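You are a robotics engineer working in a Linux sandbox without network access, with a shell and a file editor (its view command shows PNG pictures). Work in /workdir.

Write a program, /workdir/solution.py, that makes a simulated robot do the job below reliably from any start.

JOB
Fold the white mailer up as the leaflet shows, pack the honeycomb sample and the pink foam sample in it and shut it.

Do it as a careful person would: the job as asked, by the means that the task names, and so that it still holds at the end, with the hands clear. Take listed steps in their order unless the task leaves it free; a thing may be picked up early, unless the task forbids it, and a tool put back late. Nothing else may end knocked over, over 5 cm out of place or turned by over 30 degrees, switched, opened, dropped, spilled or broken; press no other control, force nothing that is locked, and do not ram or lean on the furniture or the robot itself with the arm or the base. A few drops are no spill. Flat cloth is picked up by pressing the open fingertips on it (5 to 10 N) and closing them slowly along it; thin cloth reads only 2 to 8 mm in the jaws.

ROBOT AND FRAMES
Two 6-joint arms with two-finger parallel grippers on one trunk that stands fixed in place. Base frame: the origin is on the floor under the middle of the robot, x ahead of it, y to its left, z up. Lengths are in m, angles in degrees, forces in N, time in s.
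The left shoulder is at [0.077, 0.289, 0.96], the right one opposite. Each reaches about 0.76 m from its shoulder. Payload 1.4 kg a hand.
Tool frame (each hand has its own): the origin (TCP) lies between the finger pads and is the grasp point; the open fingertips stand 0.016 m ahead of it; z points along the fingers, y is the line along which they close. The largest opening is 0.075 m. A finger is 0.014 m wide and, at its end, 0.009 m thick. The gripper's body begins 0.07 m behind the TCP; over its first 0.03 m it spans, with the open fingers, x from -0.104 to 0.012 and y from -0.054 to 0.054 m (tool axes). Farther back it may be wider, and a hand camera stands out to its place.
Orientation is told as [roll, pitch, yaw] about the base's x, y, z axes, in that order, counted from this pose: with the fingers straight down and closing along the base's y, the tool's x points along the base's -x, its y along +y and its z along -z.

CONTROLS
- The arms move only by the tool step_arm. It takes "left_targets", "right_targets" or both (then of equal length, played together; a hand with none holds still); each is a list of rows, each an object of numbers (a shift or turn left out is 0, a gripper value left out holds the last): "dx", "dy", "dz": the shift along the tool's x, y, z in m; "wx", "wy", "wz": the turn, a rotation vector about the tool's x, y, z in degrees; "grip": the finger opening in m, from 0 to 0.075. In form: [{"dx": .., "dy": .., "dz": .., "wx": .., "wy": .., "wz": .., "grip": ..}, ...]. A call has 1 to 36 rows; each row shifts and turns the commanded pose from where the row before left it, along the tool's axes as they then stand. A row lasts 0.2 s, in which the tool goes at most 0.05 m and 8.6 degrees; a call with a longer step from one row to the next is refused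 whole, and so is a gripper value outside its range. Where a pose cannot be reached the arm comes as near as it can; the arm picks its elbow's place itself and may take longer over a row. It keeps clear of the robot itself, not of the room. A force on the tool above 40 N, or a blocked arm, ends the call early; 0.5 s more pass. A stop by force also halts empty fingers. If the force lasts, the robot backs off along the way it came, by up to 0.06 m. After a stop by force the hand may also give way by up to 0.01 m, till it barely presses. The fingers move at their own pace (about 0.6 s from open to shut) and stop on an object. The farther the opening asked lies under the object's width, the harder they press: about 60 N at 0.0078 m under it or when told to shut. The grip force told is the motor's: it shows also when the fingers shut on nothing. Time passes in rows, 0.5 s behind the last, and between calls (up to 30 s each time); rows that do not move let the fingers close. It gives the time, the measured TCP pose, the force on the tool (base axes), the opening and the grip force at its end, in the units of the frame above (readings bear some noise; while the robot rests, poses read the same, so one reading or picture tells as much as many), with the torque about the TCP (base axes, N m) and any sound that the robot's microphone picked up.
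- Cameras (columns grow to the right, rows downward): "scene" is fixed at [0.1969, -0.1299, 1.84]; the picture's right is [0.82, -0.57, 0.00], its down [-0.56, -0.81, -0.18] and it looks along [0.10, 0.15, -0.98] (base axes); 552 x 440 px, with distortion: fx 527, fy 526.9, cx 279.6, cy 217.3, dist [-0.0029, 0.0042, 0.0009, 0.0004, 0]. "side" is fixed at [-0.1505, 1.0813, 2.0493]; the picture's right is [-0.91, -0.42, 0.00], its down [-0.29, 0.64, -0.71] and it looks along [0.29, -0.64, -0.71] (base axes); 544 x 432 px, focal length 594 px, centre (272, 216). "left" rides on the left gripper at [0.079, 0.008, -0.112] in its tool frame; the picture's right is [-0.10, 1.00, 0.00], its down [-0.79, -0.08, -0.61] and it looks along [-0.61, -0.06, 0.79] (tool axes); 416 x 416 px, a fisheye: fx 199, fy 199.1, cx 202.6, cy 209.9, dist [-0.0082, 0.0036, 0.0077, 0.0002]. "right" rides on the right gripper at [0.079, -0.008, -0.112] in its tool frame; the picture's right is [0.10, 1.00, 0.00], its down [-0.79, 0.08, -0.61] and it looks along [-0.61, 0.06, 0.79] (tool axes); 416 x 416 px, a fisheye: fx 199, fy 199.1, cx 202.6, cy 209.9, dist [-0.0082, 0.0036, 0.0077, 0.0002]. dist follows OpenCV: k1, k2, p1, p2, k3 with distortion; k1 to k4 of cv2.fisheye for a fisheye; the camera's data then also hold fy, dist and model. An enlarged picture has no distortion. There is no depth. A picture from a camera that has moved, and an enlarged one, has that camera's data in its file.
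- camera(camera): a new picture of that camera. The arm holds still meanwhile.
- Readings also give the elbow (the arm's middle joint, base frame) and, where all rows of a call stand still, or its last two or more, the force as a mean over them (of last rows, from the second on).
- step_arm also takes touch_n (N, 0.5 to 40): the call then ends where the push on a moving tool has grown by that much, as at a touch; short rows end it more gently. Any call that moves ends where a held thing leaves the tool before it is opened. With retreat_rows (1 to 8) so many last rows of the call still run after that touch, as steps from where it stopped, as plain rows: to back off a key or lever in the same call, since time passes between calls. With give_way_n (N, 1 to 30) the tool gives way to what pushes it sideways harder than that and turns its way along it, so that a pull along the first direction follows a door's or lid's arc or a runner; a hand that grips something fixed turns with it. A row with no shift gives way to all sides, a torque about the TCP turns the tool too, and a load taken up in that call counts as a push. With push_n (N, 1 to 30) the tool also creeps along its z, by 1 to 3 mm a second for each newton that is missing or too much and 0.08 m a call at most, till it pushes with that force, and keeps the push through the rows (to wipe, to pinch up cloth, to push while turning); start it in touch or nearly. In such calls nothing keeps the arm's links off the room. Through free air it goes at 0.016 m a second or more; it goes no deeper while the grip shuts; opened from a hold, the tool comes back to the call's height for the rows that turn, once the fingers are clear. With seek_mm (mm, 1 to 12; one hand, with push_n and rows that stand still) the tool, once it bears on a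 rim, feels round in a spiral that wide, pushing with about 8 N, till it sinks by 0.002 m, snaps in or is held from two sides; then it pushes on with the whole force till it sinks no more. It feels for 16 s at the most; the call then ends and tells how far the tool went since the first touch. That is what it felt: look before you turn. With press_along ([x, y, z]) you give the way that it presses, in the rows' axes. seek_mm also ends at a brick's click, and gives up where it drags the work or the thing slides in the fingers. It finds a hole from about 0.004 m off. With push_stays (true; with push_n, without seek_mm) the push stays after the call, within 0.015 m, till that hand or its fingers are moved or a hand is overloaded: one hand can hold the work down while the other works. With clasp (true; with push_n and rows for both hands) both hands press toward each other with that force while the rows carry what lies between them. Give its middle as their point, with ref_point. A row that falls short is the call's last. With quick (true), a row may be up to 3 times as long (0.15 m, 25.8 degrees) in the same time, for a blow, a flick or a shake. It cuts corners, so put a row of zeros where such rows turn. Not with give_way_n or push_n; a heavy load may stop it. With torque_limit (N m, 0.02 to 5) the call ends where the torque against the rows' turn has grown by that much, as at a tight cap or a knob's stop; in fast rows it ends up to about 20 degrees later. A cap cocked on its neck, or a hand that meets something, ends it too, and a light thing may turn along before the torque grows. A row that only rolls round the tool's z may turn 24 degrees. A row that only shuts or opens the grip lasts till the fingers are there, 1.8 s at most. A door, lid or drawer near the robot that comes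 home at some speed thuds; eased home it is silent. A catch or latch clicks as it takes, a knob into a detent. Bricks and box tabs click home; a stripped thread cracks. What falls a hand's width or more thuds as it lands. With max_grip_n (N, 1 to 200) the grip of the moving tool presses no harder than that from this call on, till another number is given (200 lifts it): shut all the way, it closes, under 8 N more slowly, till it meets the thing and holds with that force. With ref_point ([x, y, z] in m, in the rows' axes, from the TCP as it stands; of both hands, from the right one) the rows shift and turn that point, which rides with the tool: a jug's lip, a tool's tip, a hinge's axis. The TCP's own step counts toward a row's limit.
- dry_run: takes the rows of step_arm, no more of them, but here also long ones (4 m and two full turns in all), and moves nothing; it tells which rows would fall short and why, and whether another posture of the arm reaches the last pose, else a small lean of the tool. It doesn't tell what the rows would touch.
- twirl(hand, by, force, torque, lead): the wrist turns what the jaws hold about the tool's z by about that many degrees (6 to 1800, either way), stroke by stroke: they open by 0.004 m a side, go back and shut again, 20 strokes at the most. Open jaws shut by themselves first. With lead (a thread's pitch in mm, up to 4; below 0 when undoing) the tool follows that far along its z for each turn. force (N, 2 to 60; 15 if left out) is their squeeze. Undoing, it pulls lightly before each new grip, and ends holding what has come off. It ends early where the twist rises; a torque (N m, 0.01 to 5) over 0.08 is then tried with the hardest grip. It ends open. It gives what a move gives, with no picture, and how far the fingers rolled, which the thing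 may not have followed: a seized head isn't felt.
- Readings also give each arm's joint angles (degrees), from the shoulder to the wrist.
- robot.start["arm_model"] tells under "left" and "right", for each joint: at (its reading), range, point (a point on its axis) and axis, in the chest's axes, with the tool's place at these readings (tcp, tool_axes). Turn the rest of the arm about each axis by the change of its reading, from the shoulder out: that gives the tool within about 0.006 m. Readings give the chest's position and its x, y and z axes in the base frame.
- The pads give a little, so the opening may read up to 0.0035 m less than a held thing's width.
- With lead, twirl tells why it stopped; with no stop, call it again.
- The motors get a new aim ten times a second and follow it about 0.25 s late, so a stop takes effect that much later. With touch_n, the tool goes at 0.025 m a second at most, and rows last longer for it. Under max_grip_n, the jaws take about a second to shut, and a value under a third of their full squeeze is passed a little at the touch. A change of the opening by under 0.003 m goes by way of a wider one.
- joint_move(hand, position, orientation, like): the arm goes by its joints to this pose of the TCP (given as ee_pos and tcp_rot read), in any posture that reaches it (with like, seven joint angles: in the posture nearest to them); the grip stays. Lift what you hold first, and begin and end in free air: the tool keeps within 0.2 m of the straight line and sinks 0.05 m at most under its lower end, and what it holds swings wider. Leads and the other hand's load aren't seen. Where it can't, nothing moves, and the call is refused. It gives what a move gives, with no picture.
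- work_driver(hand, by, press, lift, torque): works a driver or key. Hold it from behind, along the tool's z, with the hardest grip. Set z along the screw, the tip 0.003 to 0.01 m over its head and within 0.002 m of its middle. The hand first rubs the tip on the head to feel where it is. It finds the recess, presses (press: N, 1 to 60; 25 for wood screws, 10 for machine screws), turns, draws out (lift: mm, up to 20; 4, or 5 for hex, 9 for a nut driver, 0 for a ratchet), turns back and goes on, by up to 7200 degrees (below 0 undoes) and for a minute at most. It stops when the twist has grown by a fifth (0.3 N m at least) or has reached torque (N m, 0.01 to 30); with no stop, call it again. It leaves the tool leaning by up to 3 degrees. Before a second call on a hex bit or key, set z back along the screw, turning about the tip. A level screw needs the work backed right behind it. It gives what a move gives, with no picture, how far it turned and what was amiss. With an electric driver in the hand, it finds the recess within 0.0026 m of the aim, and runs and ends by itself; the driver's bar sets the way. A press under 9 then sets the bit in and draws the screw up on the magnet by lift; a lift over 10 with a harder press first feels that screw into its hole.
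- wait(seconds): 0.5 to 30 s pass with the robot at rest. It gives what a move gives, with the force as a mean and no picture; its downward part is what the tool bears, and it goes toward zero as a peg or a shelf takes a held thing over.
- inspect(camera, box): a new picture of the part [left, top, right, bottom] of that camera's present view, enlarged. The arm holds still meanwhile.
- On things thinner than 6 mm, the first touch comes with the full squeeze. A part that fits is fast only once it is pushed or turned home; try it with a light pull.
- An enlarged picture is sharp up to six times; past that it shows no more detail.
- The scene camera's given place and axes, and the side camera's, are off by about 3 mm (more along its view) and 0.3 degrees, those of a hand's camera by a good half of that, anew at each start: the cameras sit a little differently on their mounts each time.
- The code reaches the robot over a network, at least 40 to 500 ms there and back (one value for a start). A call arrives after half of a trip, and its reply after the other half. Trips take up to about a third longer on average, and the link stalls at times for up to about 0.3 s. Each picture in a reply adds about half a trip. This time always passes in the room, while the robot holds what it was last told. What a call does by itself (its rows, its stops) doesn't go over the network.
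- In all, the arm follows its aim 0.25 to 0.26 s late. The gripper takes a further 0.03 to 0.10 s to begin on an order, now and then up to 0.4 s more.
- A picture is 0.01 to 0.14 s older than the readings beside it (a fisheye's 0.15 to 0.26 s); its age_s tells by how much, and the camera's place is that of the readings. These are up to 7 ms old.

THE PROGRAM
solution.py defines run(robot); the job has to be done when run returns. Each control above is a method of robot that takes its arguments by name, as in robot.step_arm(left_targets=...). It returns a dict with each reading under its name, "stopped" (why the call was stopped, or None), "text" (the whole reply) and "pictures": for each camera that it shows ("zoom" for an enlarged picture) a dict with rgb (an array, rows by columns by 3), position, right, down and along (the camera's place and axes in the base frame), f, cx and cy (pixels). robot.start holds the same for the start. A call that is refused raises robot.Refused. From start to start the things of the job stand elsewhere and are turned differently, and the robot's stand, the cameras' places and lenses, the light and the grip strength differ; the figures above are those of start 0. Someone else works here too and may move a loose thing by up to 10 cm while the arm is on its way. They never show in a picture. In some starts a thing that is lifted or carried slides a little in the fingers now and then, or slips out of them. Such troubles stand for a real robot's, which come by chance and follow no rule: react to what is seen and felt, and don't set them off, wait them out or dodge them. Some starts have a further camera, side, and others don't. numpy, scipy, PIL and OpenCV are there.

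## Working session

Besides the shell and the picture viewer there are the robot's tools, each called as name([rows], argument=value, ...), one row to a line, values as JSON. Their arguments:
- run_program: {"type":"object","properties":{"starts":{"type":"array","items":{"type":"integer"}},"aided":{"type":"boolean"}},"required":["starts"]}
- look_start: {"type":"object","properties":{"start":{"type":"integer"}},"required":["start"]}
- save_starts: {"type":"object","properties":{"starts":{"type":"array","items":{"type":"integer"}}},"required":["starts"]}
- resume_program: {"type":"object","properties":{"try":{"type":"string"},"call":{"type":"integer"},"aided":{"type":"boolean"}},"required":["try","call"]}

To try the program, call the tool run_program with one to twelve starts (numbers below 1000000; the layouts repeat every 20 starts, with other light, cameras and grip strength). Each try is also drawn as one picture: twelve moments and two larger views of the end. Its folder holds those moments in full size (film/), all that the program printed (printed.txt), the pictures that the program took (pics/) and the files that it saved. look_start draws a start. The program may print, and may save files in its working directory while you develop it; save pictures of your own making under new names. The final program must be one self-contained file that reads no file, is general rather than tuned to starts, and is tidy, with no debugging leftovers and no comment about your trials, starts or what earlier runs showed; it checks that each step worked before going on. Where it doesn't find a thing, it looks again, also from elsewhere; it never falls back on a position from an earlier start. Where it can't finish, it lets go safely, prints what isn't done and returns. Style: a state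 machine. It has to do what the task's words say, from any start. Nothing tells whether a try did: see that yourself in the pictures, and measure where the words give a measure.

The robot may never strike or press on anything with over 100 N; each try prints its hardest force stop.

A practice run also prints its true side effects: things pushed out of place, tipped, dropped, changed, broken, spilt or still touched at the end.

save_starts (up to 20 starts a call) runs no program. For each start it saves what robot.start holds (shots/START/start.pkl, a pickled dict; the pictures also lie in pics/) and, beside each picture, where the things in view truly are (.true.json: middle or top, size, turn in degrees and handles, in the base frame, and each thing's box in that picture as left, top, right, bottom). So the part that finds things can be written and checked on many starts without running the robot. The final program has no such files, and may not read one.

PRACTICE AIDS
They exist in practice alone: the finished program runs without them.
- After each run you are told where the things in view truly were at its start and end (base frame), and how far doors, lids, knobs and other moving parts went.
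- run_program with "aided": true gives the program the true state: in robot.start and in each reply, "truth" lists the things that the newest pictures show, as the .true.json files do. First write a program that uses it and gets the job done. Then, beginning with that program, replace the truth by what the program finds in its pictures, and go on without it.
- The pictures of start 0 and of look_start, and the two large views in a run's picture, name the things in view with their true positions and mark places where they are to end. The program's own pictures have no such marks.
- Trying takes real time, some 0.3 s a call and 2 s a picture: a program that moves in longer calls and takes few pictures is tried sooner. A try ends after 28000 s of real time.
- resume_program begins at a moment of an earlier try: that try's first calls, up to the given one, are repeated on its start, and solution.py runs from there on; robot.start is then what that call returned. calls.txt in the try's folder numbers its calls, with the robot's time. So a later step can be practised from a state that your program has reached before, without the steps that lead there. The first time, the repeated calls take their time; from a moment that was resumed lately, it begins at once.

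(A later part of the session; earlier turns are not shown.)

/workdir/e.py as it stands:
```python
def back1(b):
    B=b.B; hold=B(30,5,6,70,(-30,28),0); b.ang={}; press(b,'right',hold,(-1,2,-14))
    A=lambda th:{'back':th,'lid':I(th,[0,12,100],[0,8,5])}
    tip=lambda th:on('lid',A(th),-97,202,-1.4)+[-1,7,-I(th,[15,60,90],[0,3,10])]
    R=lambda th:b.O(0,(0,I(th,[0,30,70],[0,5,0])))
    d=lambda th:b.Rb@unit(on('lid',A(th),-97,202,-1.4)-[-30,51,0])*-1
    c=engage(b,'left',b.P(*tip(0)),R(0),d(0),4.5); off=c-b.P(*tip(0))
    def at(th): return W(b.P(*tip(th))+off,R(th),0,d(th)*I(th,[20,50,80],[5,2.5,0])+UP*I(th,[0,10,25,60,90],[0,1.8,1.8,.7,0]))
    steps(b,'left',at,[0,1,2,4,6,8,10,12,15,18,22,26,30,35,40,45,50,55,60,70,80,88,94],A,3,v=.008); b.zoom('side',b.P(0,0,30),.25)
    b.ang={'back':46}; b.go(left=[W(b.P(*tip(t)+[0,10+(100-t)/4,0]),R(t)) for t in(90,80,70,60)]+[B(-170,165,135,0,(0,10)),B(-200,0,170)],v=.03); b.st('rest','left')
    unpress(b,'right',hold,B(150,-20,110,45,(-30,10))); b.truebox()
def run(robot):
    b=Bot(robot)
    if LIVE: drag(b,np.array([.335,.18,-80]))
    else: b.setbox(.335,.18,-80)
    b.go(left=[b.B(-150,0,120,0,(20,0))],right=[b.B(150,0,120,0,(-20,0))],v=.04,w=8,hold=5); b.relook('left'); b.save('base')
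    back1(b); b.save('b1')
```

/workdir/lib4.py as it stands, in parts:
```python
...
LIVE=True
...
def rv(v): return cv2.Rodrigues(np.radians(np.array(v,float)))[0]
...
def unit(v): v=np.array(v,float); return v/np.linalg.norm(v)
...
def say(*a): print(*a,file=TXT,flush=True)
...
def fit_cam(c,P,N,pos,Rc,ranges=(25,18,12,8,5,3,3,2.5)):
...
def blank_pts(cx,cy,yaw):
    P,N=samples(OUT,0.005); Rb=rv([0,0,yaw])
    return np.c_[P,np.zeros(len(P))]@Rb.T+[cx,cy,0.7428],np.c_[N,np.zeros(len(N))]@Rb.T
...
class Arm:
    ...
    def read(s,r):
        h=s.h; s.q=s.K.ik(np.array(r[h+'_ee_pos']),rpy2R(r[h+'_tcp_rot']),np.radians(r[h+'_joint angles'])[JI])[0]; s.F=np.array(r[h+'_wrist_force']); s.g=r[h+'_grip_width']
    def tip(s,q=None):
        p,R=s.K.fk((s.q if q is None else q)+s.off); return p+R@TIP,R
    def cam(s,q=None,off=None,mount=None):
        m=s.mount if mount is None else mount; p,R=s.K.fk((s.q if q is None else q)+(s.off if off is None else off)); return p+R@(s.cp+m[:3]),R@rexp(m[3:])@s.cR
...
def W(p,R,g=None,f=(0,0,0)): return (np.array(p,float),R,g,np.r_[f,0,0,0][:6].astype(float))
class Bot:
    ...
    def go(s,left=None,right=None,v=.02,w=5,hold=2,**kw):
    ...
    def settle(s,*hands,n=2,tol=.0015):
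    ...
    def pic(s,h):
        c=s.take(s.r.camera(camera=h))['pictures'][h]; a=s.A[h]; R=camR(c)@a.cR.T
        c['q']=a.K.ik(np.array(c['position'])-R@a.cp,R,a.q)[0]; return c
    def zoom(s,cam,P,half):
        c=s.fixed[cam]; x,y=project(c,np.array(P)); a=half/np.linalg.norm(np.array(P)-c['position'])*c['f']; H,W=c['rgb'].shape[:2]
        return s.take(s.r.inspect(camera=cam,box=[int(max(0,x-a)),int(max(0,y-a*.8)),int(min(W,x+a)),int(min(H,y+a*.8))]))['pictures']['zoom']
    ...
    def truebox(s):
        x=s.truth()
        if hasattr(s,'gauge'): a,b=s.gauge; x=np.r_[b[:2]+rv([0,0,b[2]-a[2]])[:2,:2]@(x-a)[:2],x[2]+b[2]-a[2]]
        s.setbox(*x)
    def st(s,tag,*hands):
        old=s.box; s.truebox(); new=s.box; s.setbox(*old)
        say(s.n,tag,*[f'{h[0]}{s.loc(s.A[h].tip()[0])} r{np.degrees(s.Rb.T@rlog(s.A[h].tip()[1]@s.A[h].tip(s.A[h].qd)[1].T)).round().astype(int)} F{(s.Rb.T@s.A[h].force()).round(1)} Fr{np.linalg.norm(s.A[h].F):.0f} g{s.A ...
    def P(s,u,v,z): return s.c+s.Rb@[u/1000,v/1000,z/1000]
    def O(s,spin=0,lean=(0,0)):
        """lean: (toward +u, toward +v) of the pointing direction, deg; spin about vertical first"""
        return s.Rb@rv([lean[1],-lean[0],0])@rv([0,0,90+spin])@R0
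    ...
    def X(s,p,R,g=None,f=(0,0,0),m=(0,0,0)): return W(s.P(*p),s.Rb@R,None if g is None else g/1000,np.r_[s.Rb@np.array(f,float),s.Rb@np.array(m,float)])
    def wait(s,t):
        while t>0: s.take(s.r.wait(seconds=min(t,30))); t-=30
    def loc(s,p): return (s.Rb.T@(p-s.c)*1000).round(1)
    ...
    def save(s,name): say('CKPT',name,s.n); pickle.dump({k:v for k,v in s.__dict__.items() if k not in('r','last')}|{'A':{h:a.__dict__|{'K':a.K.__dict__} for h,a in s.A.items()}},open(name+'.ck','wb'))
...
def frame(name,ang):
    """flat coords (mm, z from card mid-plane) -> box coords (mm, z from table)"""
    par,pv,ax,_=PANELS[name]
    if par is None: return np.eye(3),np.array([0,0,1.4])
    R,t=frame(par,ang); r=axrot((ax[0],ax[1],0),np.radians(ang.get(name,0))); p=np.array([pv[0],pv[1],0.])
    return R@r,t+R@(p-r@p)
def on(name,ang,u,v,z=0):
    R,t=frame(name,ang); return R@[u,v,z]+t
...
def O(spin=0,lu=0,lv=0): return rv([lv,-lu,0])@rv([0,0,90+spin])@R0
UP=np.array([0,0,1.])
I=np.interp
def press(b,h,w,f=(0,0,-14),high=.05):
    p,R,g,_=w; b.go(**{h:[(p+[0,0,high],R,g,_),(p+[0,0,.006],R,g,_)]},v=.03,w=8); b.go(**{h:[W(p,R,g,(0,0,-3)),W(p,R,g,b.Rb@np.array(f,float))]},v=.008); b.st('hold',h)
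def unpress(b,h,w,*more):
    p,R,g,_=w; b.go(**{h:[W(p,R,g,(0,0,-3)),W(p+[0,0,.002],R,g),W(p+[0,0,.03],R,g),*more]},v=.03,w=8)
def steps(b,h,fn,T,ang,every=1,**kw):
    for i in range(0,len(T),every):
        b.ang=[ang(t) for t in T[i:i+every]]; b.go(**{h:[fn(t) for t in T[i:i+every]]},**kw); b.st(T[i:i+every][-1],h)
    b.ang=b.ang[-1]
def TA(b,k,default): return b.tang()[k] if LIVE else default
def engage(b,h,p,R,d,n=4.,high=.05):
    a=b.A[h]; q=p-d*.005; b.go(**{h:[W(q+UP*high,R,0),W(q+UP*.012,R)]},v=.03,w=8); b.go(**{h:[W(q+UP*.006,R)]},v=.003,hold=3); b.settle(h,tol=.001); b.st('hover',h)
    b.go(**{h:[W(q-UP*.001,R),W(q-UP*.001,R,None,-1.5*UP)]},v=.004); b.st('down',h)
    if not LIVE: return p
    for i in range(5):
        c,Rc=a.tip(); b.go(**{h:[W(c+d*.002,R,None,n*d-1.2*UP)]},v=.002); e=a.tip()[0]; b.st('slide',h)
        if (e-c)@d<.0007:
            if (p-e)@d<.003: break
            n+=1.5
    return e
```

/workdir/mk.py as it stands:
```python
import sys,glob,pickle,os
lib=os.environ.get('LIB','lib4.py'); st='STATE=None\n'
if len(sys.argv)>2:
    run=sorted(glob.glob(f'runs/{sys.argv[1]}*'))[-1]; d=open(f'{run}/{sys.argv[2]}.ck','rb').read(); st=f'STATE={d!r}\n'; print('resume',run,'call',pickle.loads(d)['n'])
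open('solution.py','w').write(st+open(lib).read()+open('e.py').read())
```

```bash
cd /workdir && python3 - <<'E'
s=open('lib4.py').read()
i=s.index('def engage')
s=s[:i]+'''def eye(b,h):
    if not LIVE: return
    a=b.A[h]; c=b.pic(h); P,N=blank_pts(*b.box); p0,R0_=a.cam(c['q']); pos,Rc,n,rms,sd,X=fit_cam(c,P,N,p0,R0_); t=a.tip(c['q'])[0]
    say('    eye',n,b.loc(pos+Rc@R0_.T@(t-p0)),(sd[:3]*1e3).round(1))
def engage(b,h,p,R,d,n=6.,high=.05):
    a=b.A[h]; q=p-d*.004; b.go(**{h:[W(q+UP*high,R,0),W(q+UP*.012,R)]},v=.03,w=8); b.go(**{h:[W(q+UP*.006,R)]},v=.003,hold=3); b.settle(h,tol=.001); b.st('hover',h); eye(b,h)
    b.go(**{h:[W(q-UP*.001,R),W(q-UP*.001,R,None,-4*UP)]},v=.004); b.st('down',h); eye(b,h)
    if not LIVE: return p
    for i in range(5):
        c,Rc=a.tip(); b.go(**{h:[W(c+d*.002,R,None,n*d-3.5*UP)]},v=.002); e=a.tip()[0]; b.st('slide',h); eye(b,h)
        if (e-c)@d<.0007:
            if (p-e)@d<.003: break
            n+=1.5
    return e
'''
open('lib4.py','w').write(s)
s=open('e.py').read()
s=s.replace("d(0),4.5); off","d(0),6); off").replace("    steps(b,'left',at,[0,1,2,4,","""    for t in(0,1,2): b.go(left=[at(t)]); b.st(t,'left'); eye(b,'left')
    steps(b,'left',at,[4,""")
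i=s.index('    if LIVE: drag'); j=s.index('    back1(b)'); s=s[:i]+s[j:]
open('e.py','w').write(s)
E
python3 mk.py 030 base
```

```text
resume runs/030_start19 call 48
```

resume_program(try="030_start19", call=48, aided=true)

```text
start 19: the program ran to its end; ended at 139 s after 33 calls; force stops 0; side effects: none; picture: runs/031_start19/film.png
truly, at the start (base frame, m): white mailer middle [0.319, 0.122, 0.741], turned -91.0 degrees; honeycomb sample middle [0.42, -0.144, 0.749], turned 72.0 degrees; white mailer inside top [0.323, 0.122, 0.743], turned -91.0 degrees; pink foam sample middle [0.605, -0.082, 0.748], turned 38.0 degrees; white mailer front wall middle [0.238, 0.123, 0.741], turned to -0.0 degrees (shut 90.0, open 0.0); white mailer back wall middle [0.4, 0.121, 0.741], turned to -0.0 degrees (shut 90.0, open 0.0); white mailer left outer wall middle [0.32, 0.25, 0.741], turned to -0.0 degrees (shut 90.0, open 0.0); white mailer left front ear middle [0.241, 0.24, 0.741], turned to -0.0 degrees (shut 90.0, open 0.0); white mailer right outer wall middle [0.318, -0.006, 0.741], turned to -0.0 degrees (shut 90.0, open 0.0); white mailer left back ear middle [0.4, 0.238, 0.741], turned to 0.0 degrees (shut 90.0, open 0.0); white mailer right front ear middle [0.238, 0.005, 0.741], turned to -0.0 degrees (shut 90.0, open 0.0); white mailer left wall top middle [0.321, 0.283, 0.741], turned to -0.0 degrees (shut 90.0, open 0.0); white mailer right back ear middle [0.397, 0.004, 0.741], turned to 0.0 degrees (shut 90.0, open 0.0); white mailer right wall top middle [0.317, -0.039, 0.741], turned to -0.0 degrees (shut 90.0, open 0.0); white mailer lid middle [0.48, 0.12, 0.741], turned to -0.0 degrees (shut 90.0, open 0.0);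 white mailer left inner wall middle [0.321, 0.315, 0.741], turned to -0.0 degrees (shut 90.0, open 0.0)
truly, at the end (base frame, m): white mailer middle [0.346, 0.185, 0.749], turned -80.0 degrees; honeycomb sample middle [0.42, -0.144, 0.749], turned 72.0 degrees; white mailer inside top [0.35, 0.186, 0.75], turned -80.0 degrees; pink foam sample middle [0.605, -0.082, 0.748], turned 38.0 degrees; white mailer right wall top middle [0.374, 0.027, 0.749], turned to 0.6 degrees (shut 90.0, open 0.0); white mailer right outer wall middle [0.368, 0.059, 0.749], turned to 0.0 degrees (shut 90.0, open 0.0); white mailer right inner wall middle [0.38, -0.005, 0.749], turned to -0.0 degrees (shut 90.0, open 0.0); white mailer right front ear middle [0.289, 0.056, 0.759], turned to 0.0 degrees (shut 90.0, open 0.0); white mailer right back ear middle [0.444, 0.083, 0.742], turned to 0.1 degrees (shut 90.0, open 0.0); white mailer left inner wall middle [0.313, 0.375, 0.749], turned to -0.0 degrees (shut 90.0, open 0.0); white mailer left wall top middle [0.319, 0.344, 0.749], turned to 0.5 degrees (shut 90.0, open 0.0); white mailer left outer wall middle [0.324, 0.311, 0.749], turned to 0.0 degrees (shut 90.0, open 0.0); white mailer front wall middle [0.267, 0.171, 0.76], turned to 0.1 degrees (shut 90.0, open 0.0); white mailer left front ear middle [0.248, 0.287, 0.759], turned to 0.0 degrees (shut 90.0, open 0.0); white mailer left back ear middle [0.404, 0.314, 0.742], turned to 0.0 degrees (shut 90.0, open 0.0); white mailer back wall middle [0.426, 0.199, 0.742], turned to 9.0 degrees (shut 90.0, open 0.0)
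truly, parts that move: white mailer front wall turns from 90 (shut) to 0 (open) degrees: -0 at the start, -0 to 0.1 on the way, 0.1 at the end; white mailer back wall turns from 90 (shut) to 0 (open) degrees: -0 at the start, -0 to 33.2 on the way, 9 at the end; white mailer left outer wall turns from 90 (shut) to 0 (open) degrees: -0 at the start, -0 to -0 on the way, 0 at the end; white mailer left front ear turns from 90 (shut) to 0 (open) degrees: -0 at the start, -0 to -0 on the way, 0 at the end; white mailer right outer wall turns from 90 (shut) to 0 (open) degrees: -0 at the start, -0 to -0 on the way, 0 at the end; white mailer left back ear turns from 90 (shut) to 0 (open) degrees: 0 at the start, 0 to 0.1 on the way, 0 at the end; white mailer right front ear turns from 90 (shut) to 0 (open) degrees: -0 at the start, -0 to 0.1 on the way, 0 at the end; white mailer left wall top turns from 90 (shut) to 0 (open) degrees: -0 at the start, -0 to 0.7 on the way, 0.5 at the end
```

```bash
cd /workdir && cat runs/031*/log.txt
```

```text
52 hold r[33.7  0.7  3.4] r[-1 -1  0] F[ 2.  -3.2 15.3] Fr18 g0.0  | box [1.  2.3] -0.1 
56 hover l[-100.1  212.1    5.6] r[0 0 0] F[-0.   0.1 -0.6] Fr5 g0.1  | box [0.9 2.6] -0.1 
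    eye 80 [-99.3 208.4   4.8] [0.5 0.3 0.3]
58 down l[-100.4  212.8   -0.9] r[0 0 0] F[-0.   0.3  2.4] Fr8 g0.1  | box [0.8 2.7] -0.2 
    eye 77 [-99.3 208.9  -0.6] [0.4 0.3 0.3]
60 slide l[-97.2 209.9   0.3] r[0 0 0] F[-2.1  5.4  3.3] Fr11 g0.1  | box [0.8 2.7] -0.2 
    eye 77 [-99.1 208.7  -0.6] [0.4 0.3 0.3]
62 slide l[-96.3 209.4   0.3] r[0 0 0] F[-2.4  5.7  2.7] Fr11 g0.1  | box [0.8 2.7] -0.2 
    eye 78 [-99.1 208.6  -0.6] [0.4 0.3 0.3]
64 slide l[-96.2 209.3   0.4] r[1 0 0] F[-2.5  5.9  2.2] Fr13 g0.1  | box [0.8 2.7] -0.2 
    eye 78 [-99.1 208.5  -0.6] [0.4 0.3 0.3]
66 0 l[-97.  209.2   0.7] r[0 0 0] F[-2.1  4.5  0.7] Fr4 g0.1  | box [0.8 2.7] -0.2 
    eye 78 [-99.  208.3  -0.6] [0.4 0.3 0.3]
68 1 l[-97.1 209.7   1.4] r[0 0 0] F[-2.1  4.6 -0.1] Fr11 g0.1  | box [0.8 2.7] -0.2 
    eye 78 [-98.9 208.2  -0.6] [0.4 0.3 0.3]
70 2 l[-96.9 209.4   2.1] r[0 0 0] F[-2.1  4.8 -1.6] Fr12 g0.1  | box [0.8 2.6] -0.1 
    eye 77 [-99.  208.2  -0.6] [0.4 0.3 0.3]
72 8 l[-96.7 207.1  26.1] r[0 0 0] F[-2.   4.8 -2.5] Fr9 g0.1 back=6 lid=4 wingL=3 | box [0.8 2.6] -0.1 
73 15 l[-96.6 202.3  46.9] r[0 0 0] F[-2.   4.8 -2.5] Fr11 g0.1 back=12 lid=9 wingL=3 | box [0.8 2.7] -0.1 
74 26 l[-96.5 192.2  70.8] r[0 0 0] F[-1.9  4.  -0.7] Fr9 g0.1 back=20 lid=12 wingL=3 | box [0.7 2.7] -0.1 
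75 40 l[-96.9 173.2  99.5] r[1 0 0] F[-1.4  3.1 -0.9] Fr9 g0.1 back=33 lid=12 wingL=3 | box [0.6 2.8] -0.2 
76 55 l[-90.7 128.2 122.1] r[-3 -1  0] F[ 0.2 -0.3 -0.6] Fr5 g0.1 back=9 lid=-2 | box [0.8 2.5] -0.1 
77 80 l[-93.8  76.  141.4] r[-1 -1  0] F[ 0.6 -0.2 -0.8] Fr4 g0.1 back=9 lid=-2 | box [0.8 2.6] 0.0 
78 94 l[-95.   40.2 140.5] r[ 0 -1  0] F[ 0.3 -0.2  0.1] Fr4 g0.1 back=9 lid=-2 | box [0.7 2.7] 0.0 
80 rest l[-198.4   -1.4  170.6] r[0 0 0] F[ 0.3 -0.1  0.7] Fr3 g0.1 back=9 lid=-2 | box [0.5 2.8] 0.0 
CKPT b1 81
```

```bash
cd /workdir
python3 - <<'E'
s=open('lib4.py').read()
i=s.index('def eye')
s=s[:i]+'''def eye(b,h):
    """true tip minus model tip (world)"""
    if not LIVE: return np.zeros(3)
    a=b.A[h]; c=b.pic(h); P,N=blank_pts(*b.box); p0,R0_=a.cam(c['q']); pos,Rc,n,rms,sd,X=fit_cam(c,P,N,p0,R0_); t=a.tip(c['q'])[0]; e=pos+Rc@R0_.T@(t-p0)
    say('    eye',n,b.loc(e),(sd[:3]*1e3).round(1)); return e-t
def engage(b,h,p,R,d,n=6.,high=.05,see=True):
    a=b.A[h]; q=p-d*.005; b.go(**{h:[W(q+UP*high,R,0),W(q+UP*.016,R)]},v=.03,w=8); b.go(**{h:[W(q+UP*.012,R)]},v=.003,hold=3)
    if see: e=eye(b,h); p=p-e; q=q-e
    b.go(**{h:[W(q+UP*.005,R)]},v=.003); b.settle(h,tol=.001); b.st('hover',h)
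    b.go(**{h:[W(q-UP*.001,R),W(q-UP*.001,R,None,-4*UP)]},v=.004); b.st('down',h)
    if not LIVE: return p
    for i in range(5):
        c,Rc=a.tip(); b.go(**{h:[W(c+d*.002,R,None,n*d-3.5*UP)]},v=.002); e=a.tip()[0]; b.st('slide',h)
        if (e-c)@d<.001:
            if (p-e)@d<.001: break
            n+=1.5
    return e
'''
open('lib4.py','w').write(s)
E
cat > e.py <<'E'
def back1(b):
    B=b.B; hold=B(30,5,6,70,(-30,28),0); b.ang={}; press(b,'right',hold,(-1,2,-14))
    A=lambda th:{'back':th,'lid':I(th,[0,16,100],[0,11,10]),'wingL':I(th,[0,12],[0,3])}
    edge=lambda th:on('wingL',A(th),-97,201,-.5)
    R=lambda th:b.O(0,(0,I(th,[0,30,70],[0,5,0])))
    d=lambda th:b.Rb@unit([-30,51,0]-edge(th))
    c=engage(b,'left',b.P(*edge(0)+[-1,7,-1]),R(0),d(0)); off=c-b.P(*edge(0))
    def at(th,n=4.8): return W(b.P(*edge(th))+off,R(th),0,d(th)*n+b.Rb@frame('lid',A(th))[0][:,2]*I(th,[0,12,100],[0,2.3,1.7])*n/4.8)
    steps(b,'left',at,[0,2,4,6,8,10,12,15,18,22,26,30,35,40,45,50,55,60,65,70,75,80,85,90],A,4,v=.008); b.zoom('side',b.P(0,0,30),.25)
    b.ang=[A(t) for t in(80,70,60,50,45)]; b.go(left=[at(t,I(t,[45,80],[1,4])) for t in(80,70,60,50,45)]); b.ang={'back':45}
    b.go(left=[W(at(45)[0]+b.Rb@[0,.012,.015],R(45)),B(-125,80,150)]); b.st('rest','left')
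    unpress(b,'right',hold,B(150,-20,110,45,(-30,10)),B(260,-20,200,0,(-20,0))); b.st('free')
def seesaw(b,th):
    B=b.B; T=[th+20,th,th-10,th-20,th-30,5]; b.ang={}
    b.go(left=[B(*on('bearL',{'back':t},-125,92,5)) for t in T],v=.01); b.st('tipped','left'); b.go(left=[B(-125,92,170),B(-100,0,210)]); b.st('free'); b.zoom('side',b.P(0,0,30),.25)
def frontpinch(b,al,u=40,R=O(-90,20),psi0=-25,rho=34,top=140,rest=84):
    h='left'; e=np.array([0,-1.,0]); ax=np.cross(e,UP)
    def at(al,th,psi,g,back=0,side=0,P=0,M=0):
        o=np.array([u,51.5,1.4])+rv(ax*al)@e*103; T=rv(ax*psi); c=o+rv(ax*th)@e*rho+T@(UP*back+e*side); f=-P*UP
        return b.X(c,T@R,g,f,np.cross((o-c)/1000,f)+M*ax)
    b.ang={}; b.go(left=[at(al,al,psi0,60,75,5)],v=.03,w=8); b.go(left=[at(al,al,psi0,60,0,5)],v=.01); b.st('around',h); t=90+psi0
    b.go(left=[at(al-2,(al+t)/2,psi0,20,0,2),at(al-6,t,psi0,0,P=2)],v=.004,hold=3); b.st('pinched',h)
    for k in(.25,.5,.75,1):
        th=t+(90-t)*k; b.go(left=[at((al-6)*(1-k),th,th-90,0,P=4,M=.25)],v=.01); b.st(k,h)
    S={'back':al}; steps(b,h,lambda t:at(0,t,t-90,0,P=4,M=.25),list(range(95,top+1,5)),lambda t:S|{'front':t},3); b.zoom('side',b.P(0,0,30),.25); b.wait(30); b.st('held',h)
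    T=list(range(top,rest,-5)); b.ang=[S|{'front':t} for t in T]; b.go(left=[at(0,t,t-90,0,P=2) for t in T]); b.ang=S|{'front':rest}
    b.go(left=[at(0,rest,rest-90,30)],hold=2); b.go(left=[at(0,rest,rest-90,30,60)]); b.st('rest',h); b.truebox()
def run(robot):
    b=Bot(robot)
    back1(b); th=TA(b,'back',45)
    if th<25: return
    b.save('b1'); seesaw(b,th); th=TA(b,'back',45); b.save('see'); frontpinch(b,th); b.save('front')
E
python3 dry.py 030 base | grep -v '|' | cut -c1-200 | head -20; python3 mk.py 030 base
```

```text
320 {'l': '84..97 59..73 53..57 -65..-60'} l.wrist/lid=1@2 l.wrist/tuck=1@2 
320 {'l': '76..76 80..80 52..52 -67..-67'} l.wrist/lid=0@0 l.wrist/tuck=1@0 
26 {'l': '76..141 10..80 52..80 -67..-43'} l.wrist/lid=0@0 l.wrist/tuck=1@0 
resume runs/030_start19 call 48
```

resume_program(try="030_start19", call=48, aided=true)

```text
start 19: the program ran to its end; ended at 136 s after 22 calls; force stops 0; side effects: none; picture: runs/032_start19/film.png
truly, at the start (base frame, m): white mailer middle [0.319, 0.122, 0.741], turned -91.0 degrees; honeycomb sample middle [0.42, -0.144, 0.749], turned 72.0 degrees; white mailer inside top [0.323, 0.122, 0.743], turned -91.0 degrees; pink foam sample middle [0.605, -0.082, 0.748], turned 38.0 degrees; white mailer front wall middle [0.238, 0.123, 0.741], turned to -0.0 degrees (shut 90.0, open 0.0); white mailer back wall middle [0.4, 0.121, 0.741], turned to -0.0 degrees (shut 90.0, open 0.0); white mailer left outer wall middle [0.32, 0.25, 0.741], turned to -0.0 degrees (shut 90.0, open 0.0); white mailer left front ear middle [0.241, 0.24, 0.741], turned to -0.0 degrees (shut 90.0, open 0.0); white mailer right outer wall middle [0.318, -0.006, 0.741], turned to -0.0 degrees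 (shut 90.0, open 0.0); white mailer left back ear middle [0.4, 0.238, 0.741], turned to 0.0 degrees (shut 90.0, open 0.0); white mailer right front ear middle [0.238, 0.005, 0.741], turned to -0.0 degrees (shut 90.0, open 0.0); white mailer left wall top middle [0.321, 0.283, 0.741], turned to -0.0 degrees (shut 90.0, open 0.0); white mailer right back ear middle [0.397, 0.004, 0.741], turned to 0.0 degrees (shut 90.0, open 0.0); white mailer right wall top middle [0.317, -0.039, 0.741], turned to -0.0 degrees (shut 90.0, open 0.0); white mailer lid middle [0.48, 0.12, 0.741], turned to -0.0 degrees (shut 90.0, open 0.0); white mailer left inner wall middle [0.321, 0.315, 0.741], turned to -0.0 degrees (shut 90.0, open 0.0)
truly, at the end (base frame, m): white mailer middle [0.346, 0.185, 0.748], turned -80.0 degrees; honeycomb sample middle [0.42, -0.144, 0.749], turned 72.0 degrees; white mailer inside top [0.35, 0.186, 0.749], turned -80.0 degrees; pink foam sample middle [0.605, -0.082, 0.748], turned 38.0 degrees; white mailer left back ear middle [0.404, 0.314, 0.742], turned to 0.0 degrees (shut 90.0, open 0.0); white mailer left outer wall middle [0.324, 0.311, 0.748], turned to -0.0 degrees (shut 90.0, open 0.0); white mailer left wall top middle [0.319, 0.344, 0.748], turned to 0.5 degrees (shut 90.0, open 0.0); white mailer left lid wing middle [0.485, 0.32, 0.743], turned to 1.2 degrees (shut 90.0, open 0.0); white mailer left inner wall middle [0.313, 0.375, 0.749], turned to -0.0 degrees (shut 90.0, open 0.0); white mailer back wall middle [0.426, 0.199, 0.742], turned to 8.7 degrees (shut 90.0, open 0.0); white mailer left front ear middle [0.248, 0.287, 0.759], turned to 0.0 degrees (shut 90.0, open 0.0); white mailer right inner wall middle [0.38, -0.005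, 0.749], turned to -0.0 degrees (shut 90.0, open 0.0); white mailer lid middle [0.504, 0.213, 0.743], turned to -1.8 degrees (shut 90.0, open 0.0); white mailer right wall top middle [0.374, 0.027, 0.748], turned to 0.6 degrees (shut 90.0, open 0.0); white mailer front wall middle [0.267, 0.171, 0.759], turned to 0.1 degrees (shut 90.0, open 0.0); white mailer right outer wall middle [0.368, 0.059, 0.748], turned to 0.0 degrees (shut 90.0, open 0.0)
truly, parts that move: white mailer front wall turns from 90 (shut) to 0 (open) degrees: -0 at the start, -0 to 0.1 on the way, 0.1 at the end; white mailer back wall turns from 90 (shut) to 0 (open) degrees: -0 at the start, -0 to 26.8 on the way, 8.7 at the end; white mailer left outer wall turns from 90 (shut) to 0 (open) degrees: -0 at the start, -0 to -0 on the way, -0 at the end; white mailer left front ear turns from 90 (shut) to 0 (open) degrees: -0 at the start, -0 to -0 on the way, 0 at the end; white mailer right outer wall turns from 90 (shut) to 0 (open) degrees: -0 at the start, -0 to -0 on the way, 0 at the end; white mailer left back ear turns from 90 (shut) to 0 (open) degrees: 0 at the start, 0 to 0.1 on the way, 0 at the end; white mailer right front ear turns from 90 (shut) to 0 (open) degrees: -0 at the start, -0 to 0.1 on the way, 0.1 at the end; white mailer left wall top turns from 90 (shut) to 0 (open) degrees: -0 at the start, -0 to 0.5 on the way, 0.5 at the end
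```

```bash
cd /workdir && cat runs/032*/log.txt
```

```text
52 hold r[34.6  0.9  3.3] r[-1 -1  0] F[ 2.2 -3.3 15.7] Fr18 g0.0  | box [1.  2.3] -0.1 
    eye 86 [-98.4 209.7  14.1] [0.5 0.3 0.3]
57 hover l[-99.4 216.4   5.9] r[0 0 0] F[ 0.1  0.1 -0.4] Fr7 g0.0  | box [1.  2.5] -0.1 
58 down l[-99.5 216.3  -1. ] r[0 0 0] F[0.1 0.  3.6] Fr10 g0.0  | box [1.  2.5] -0.1 
59 slide l[-93.9 210.9   0.1] r[-1 -1  0] F[-1.7  5.2  3.1] Fr11 g0.0  | box [1.  2.5] -0.1 
60 slide l[-93.2 210.3   0.3] r[ 0 -1  0] F[-2.4  5.7  3. ] Fr12 g0.0  | box [1.  2.5] -0.1 
61 6 l[-93.7 209.5  18.9] r[0 0 0] F[-2.   4.7 -1.1] Fr11 g0.0 back=4 lid=3 wingL=2 | box [0.9 2.6] -0.1 
62 15 l[-93.9 201.3  50.9] r[0 0 0] F[-2.   5.4 -1.7] Fr11 g0.0 back=13 lid=10 wingL=3 | box [0.9 2.6] -0.1 
63 30 l[-94.1 182.6  87.2] r[0 0 0] F[-2.   5.2  0.6] Fr10 g0.0 back=27 lid=13 wingL=2 | box [0.6 2.7] -0.1 
64 50 l[-83.7 107.1 115.4] r[-9 -1  0] F[ 0.2 -0.5 -1.7] Fr5 g0.0 back=9 lid=-2 | box [0.8 2.5] -0.1 
65 70 l[-86.2  68.1 137.3] r[-7 -1  0] F[-0.1 -0.9 -0.5] Fr4 g0.0 back=9 lid=-2 | box [0.8 2.6] 0.0 
66 90 l[-84.4  35.8 140.5] r[-3 -2  0] F[ 0.2 -0.   0.3] Fr4 g0.0 back=9 lid=-2 | box [0.8 2.7] -0.0 
69 rest l[-125.1   80.4  148. ] r[0 0 0] F[ 0.1  0.1 -1.2] Fr3 g0.0 back=9 lid=-2 | box [0.6 2.7] 0.1 
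70 free back=9 lid=-2 | box [0.5 3.8] 0.0 7
```

```bash
cd /workdir && ls && wc -l lib4.py e.py mk.py dry.py
```

```text
cal.pkl
dry.py
e.py
e_front.py
e_front2.py
e_lift.py
e_pry.py
e_walls.py
geo.py
k1.py
k2.py
k3.py
k4.py
kin0.py
lib0.py
lib1.py
lib2.py
lib3.py
lib4.py
mk.py
model.py
off.py
opt.py
pics
rect.py
runs
sheet.py
shots
solution.py
start0
t1.py
t10.py
t11.py
t12.py
t13.py
t14.py
t2.py
t3.py
t4.py
t5.py
t6.py
t7.py
t8.py
t9.py
tab.py
top.py
v
vis0.py
  339 lib4.py
   32 e.py
    5 mk.py
   28 dry.py
  404 total
```

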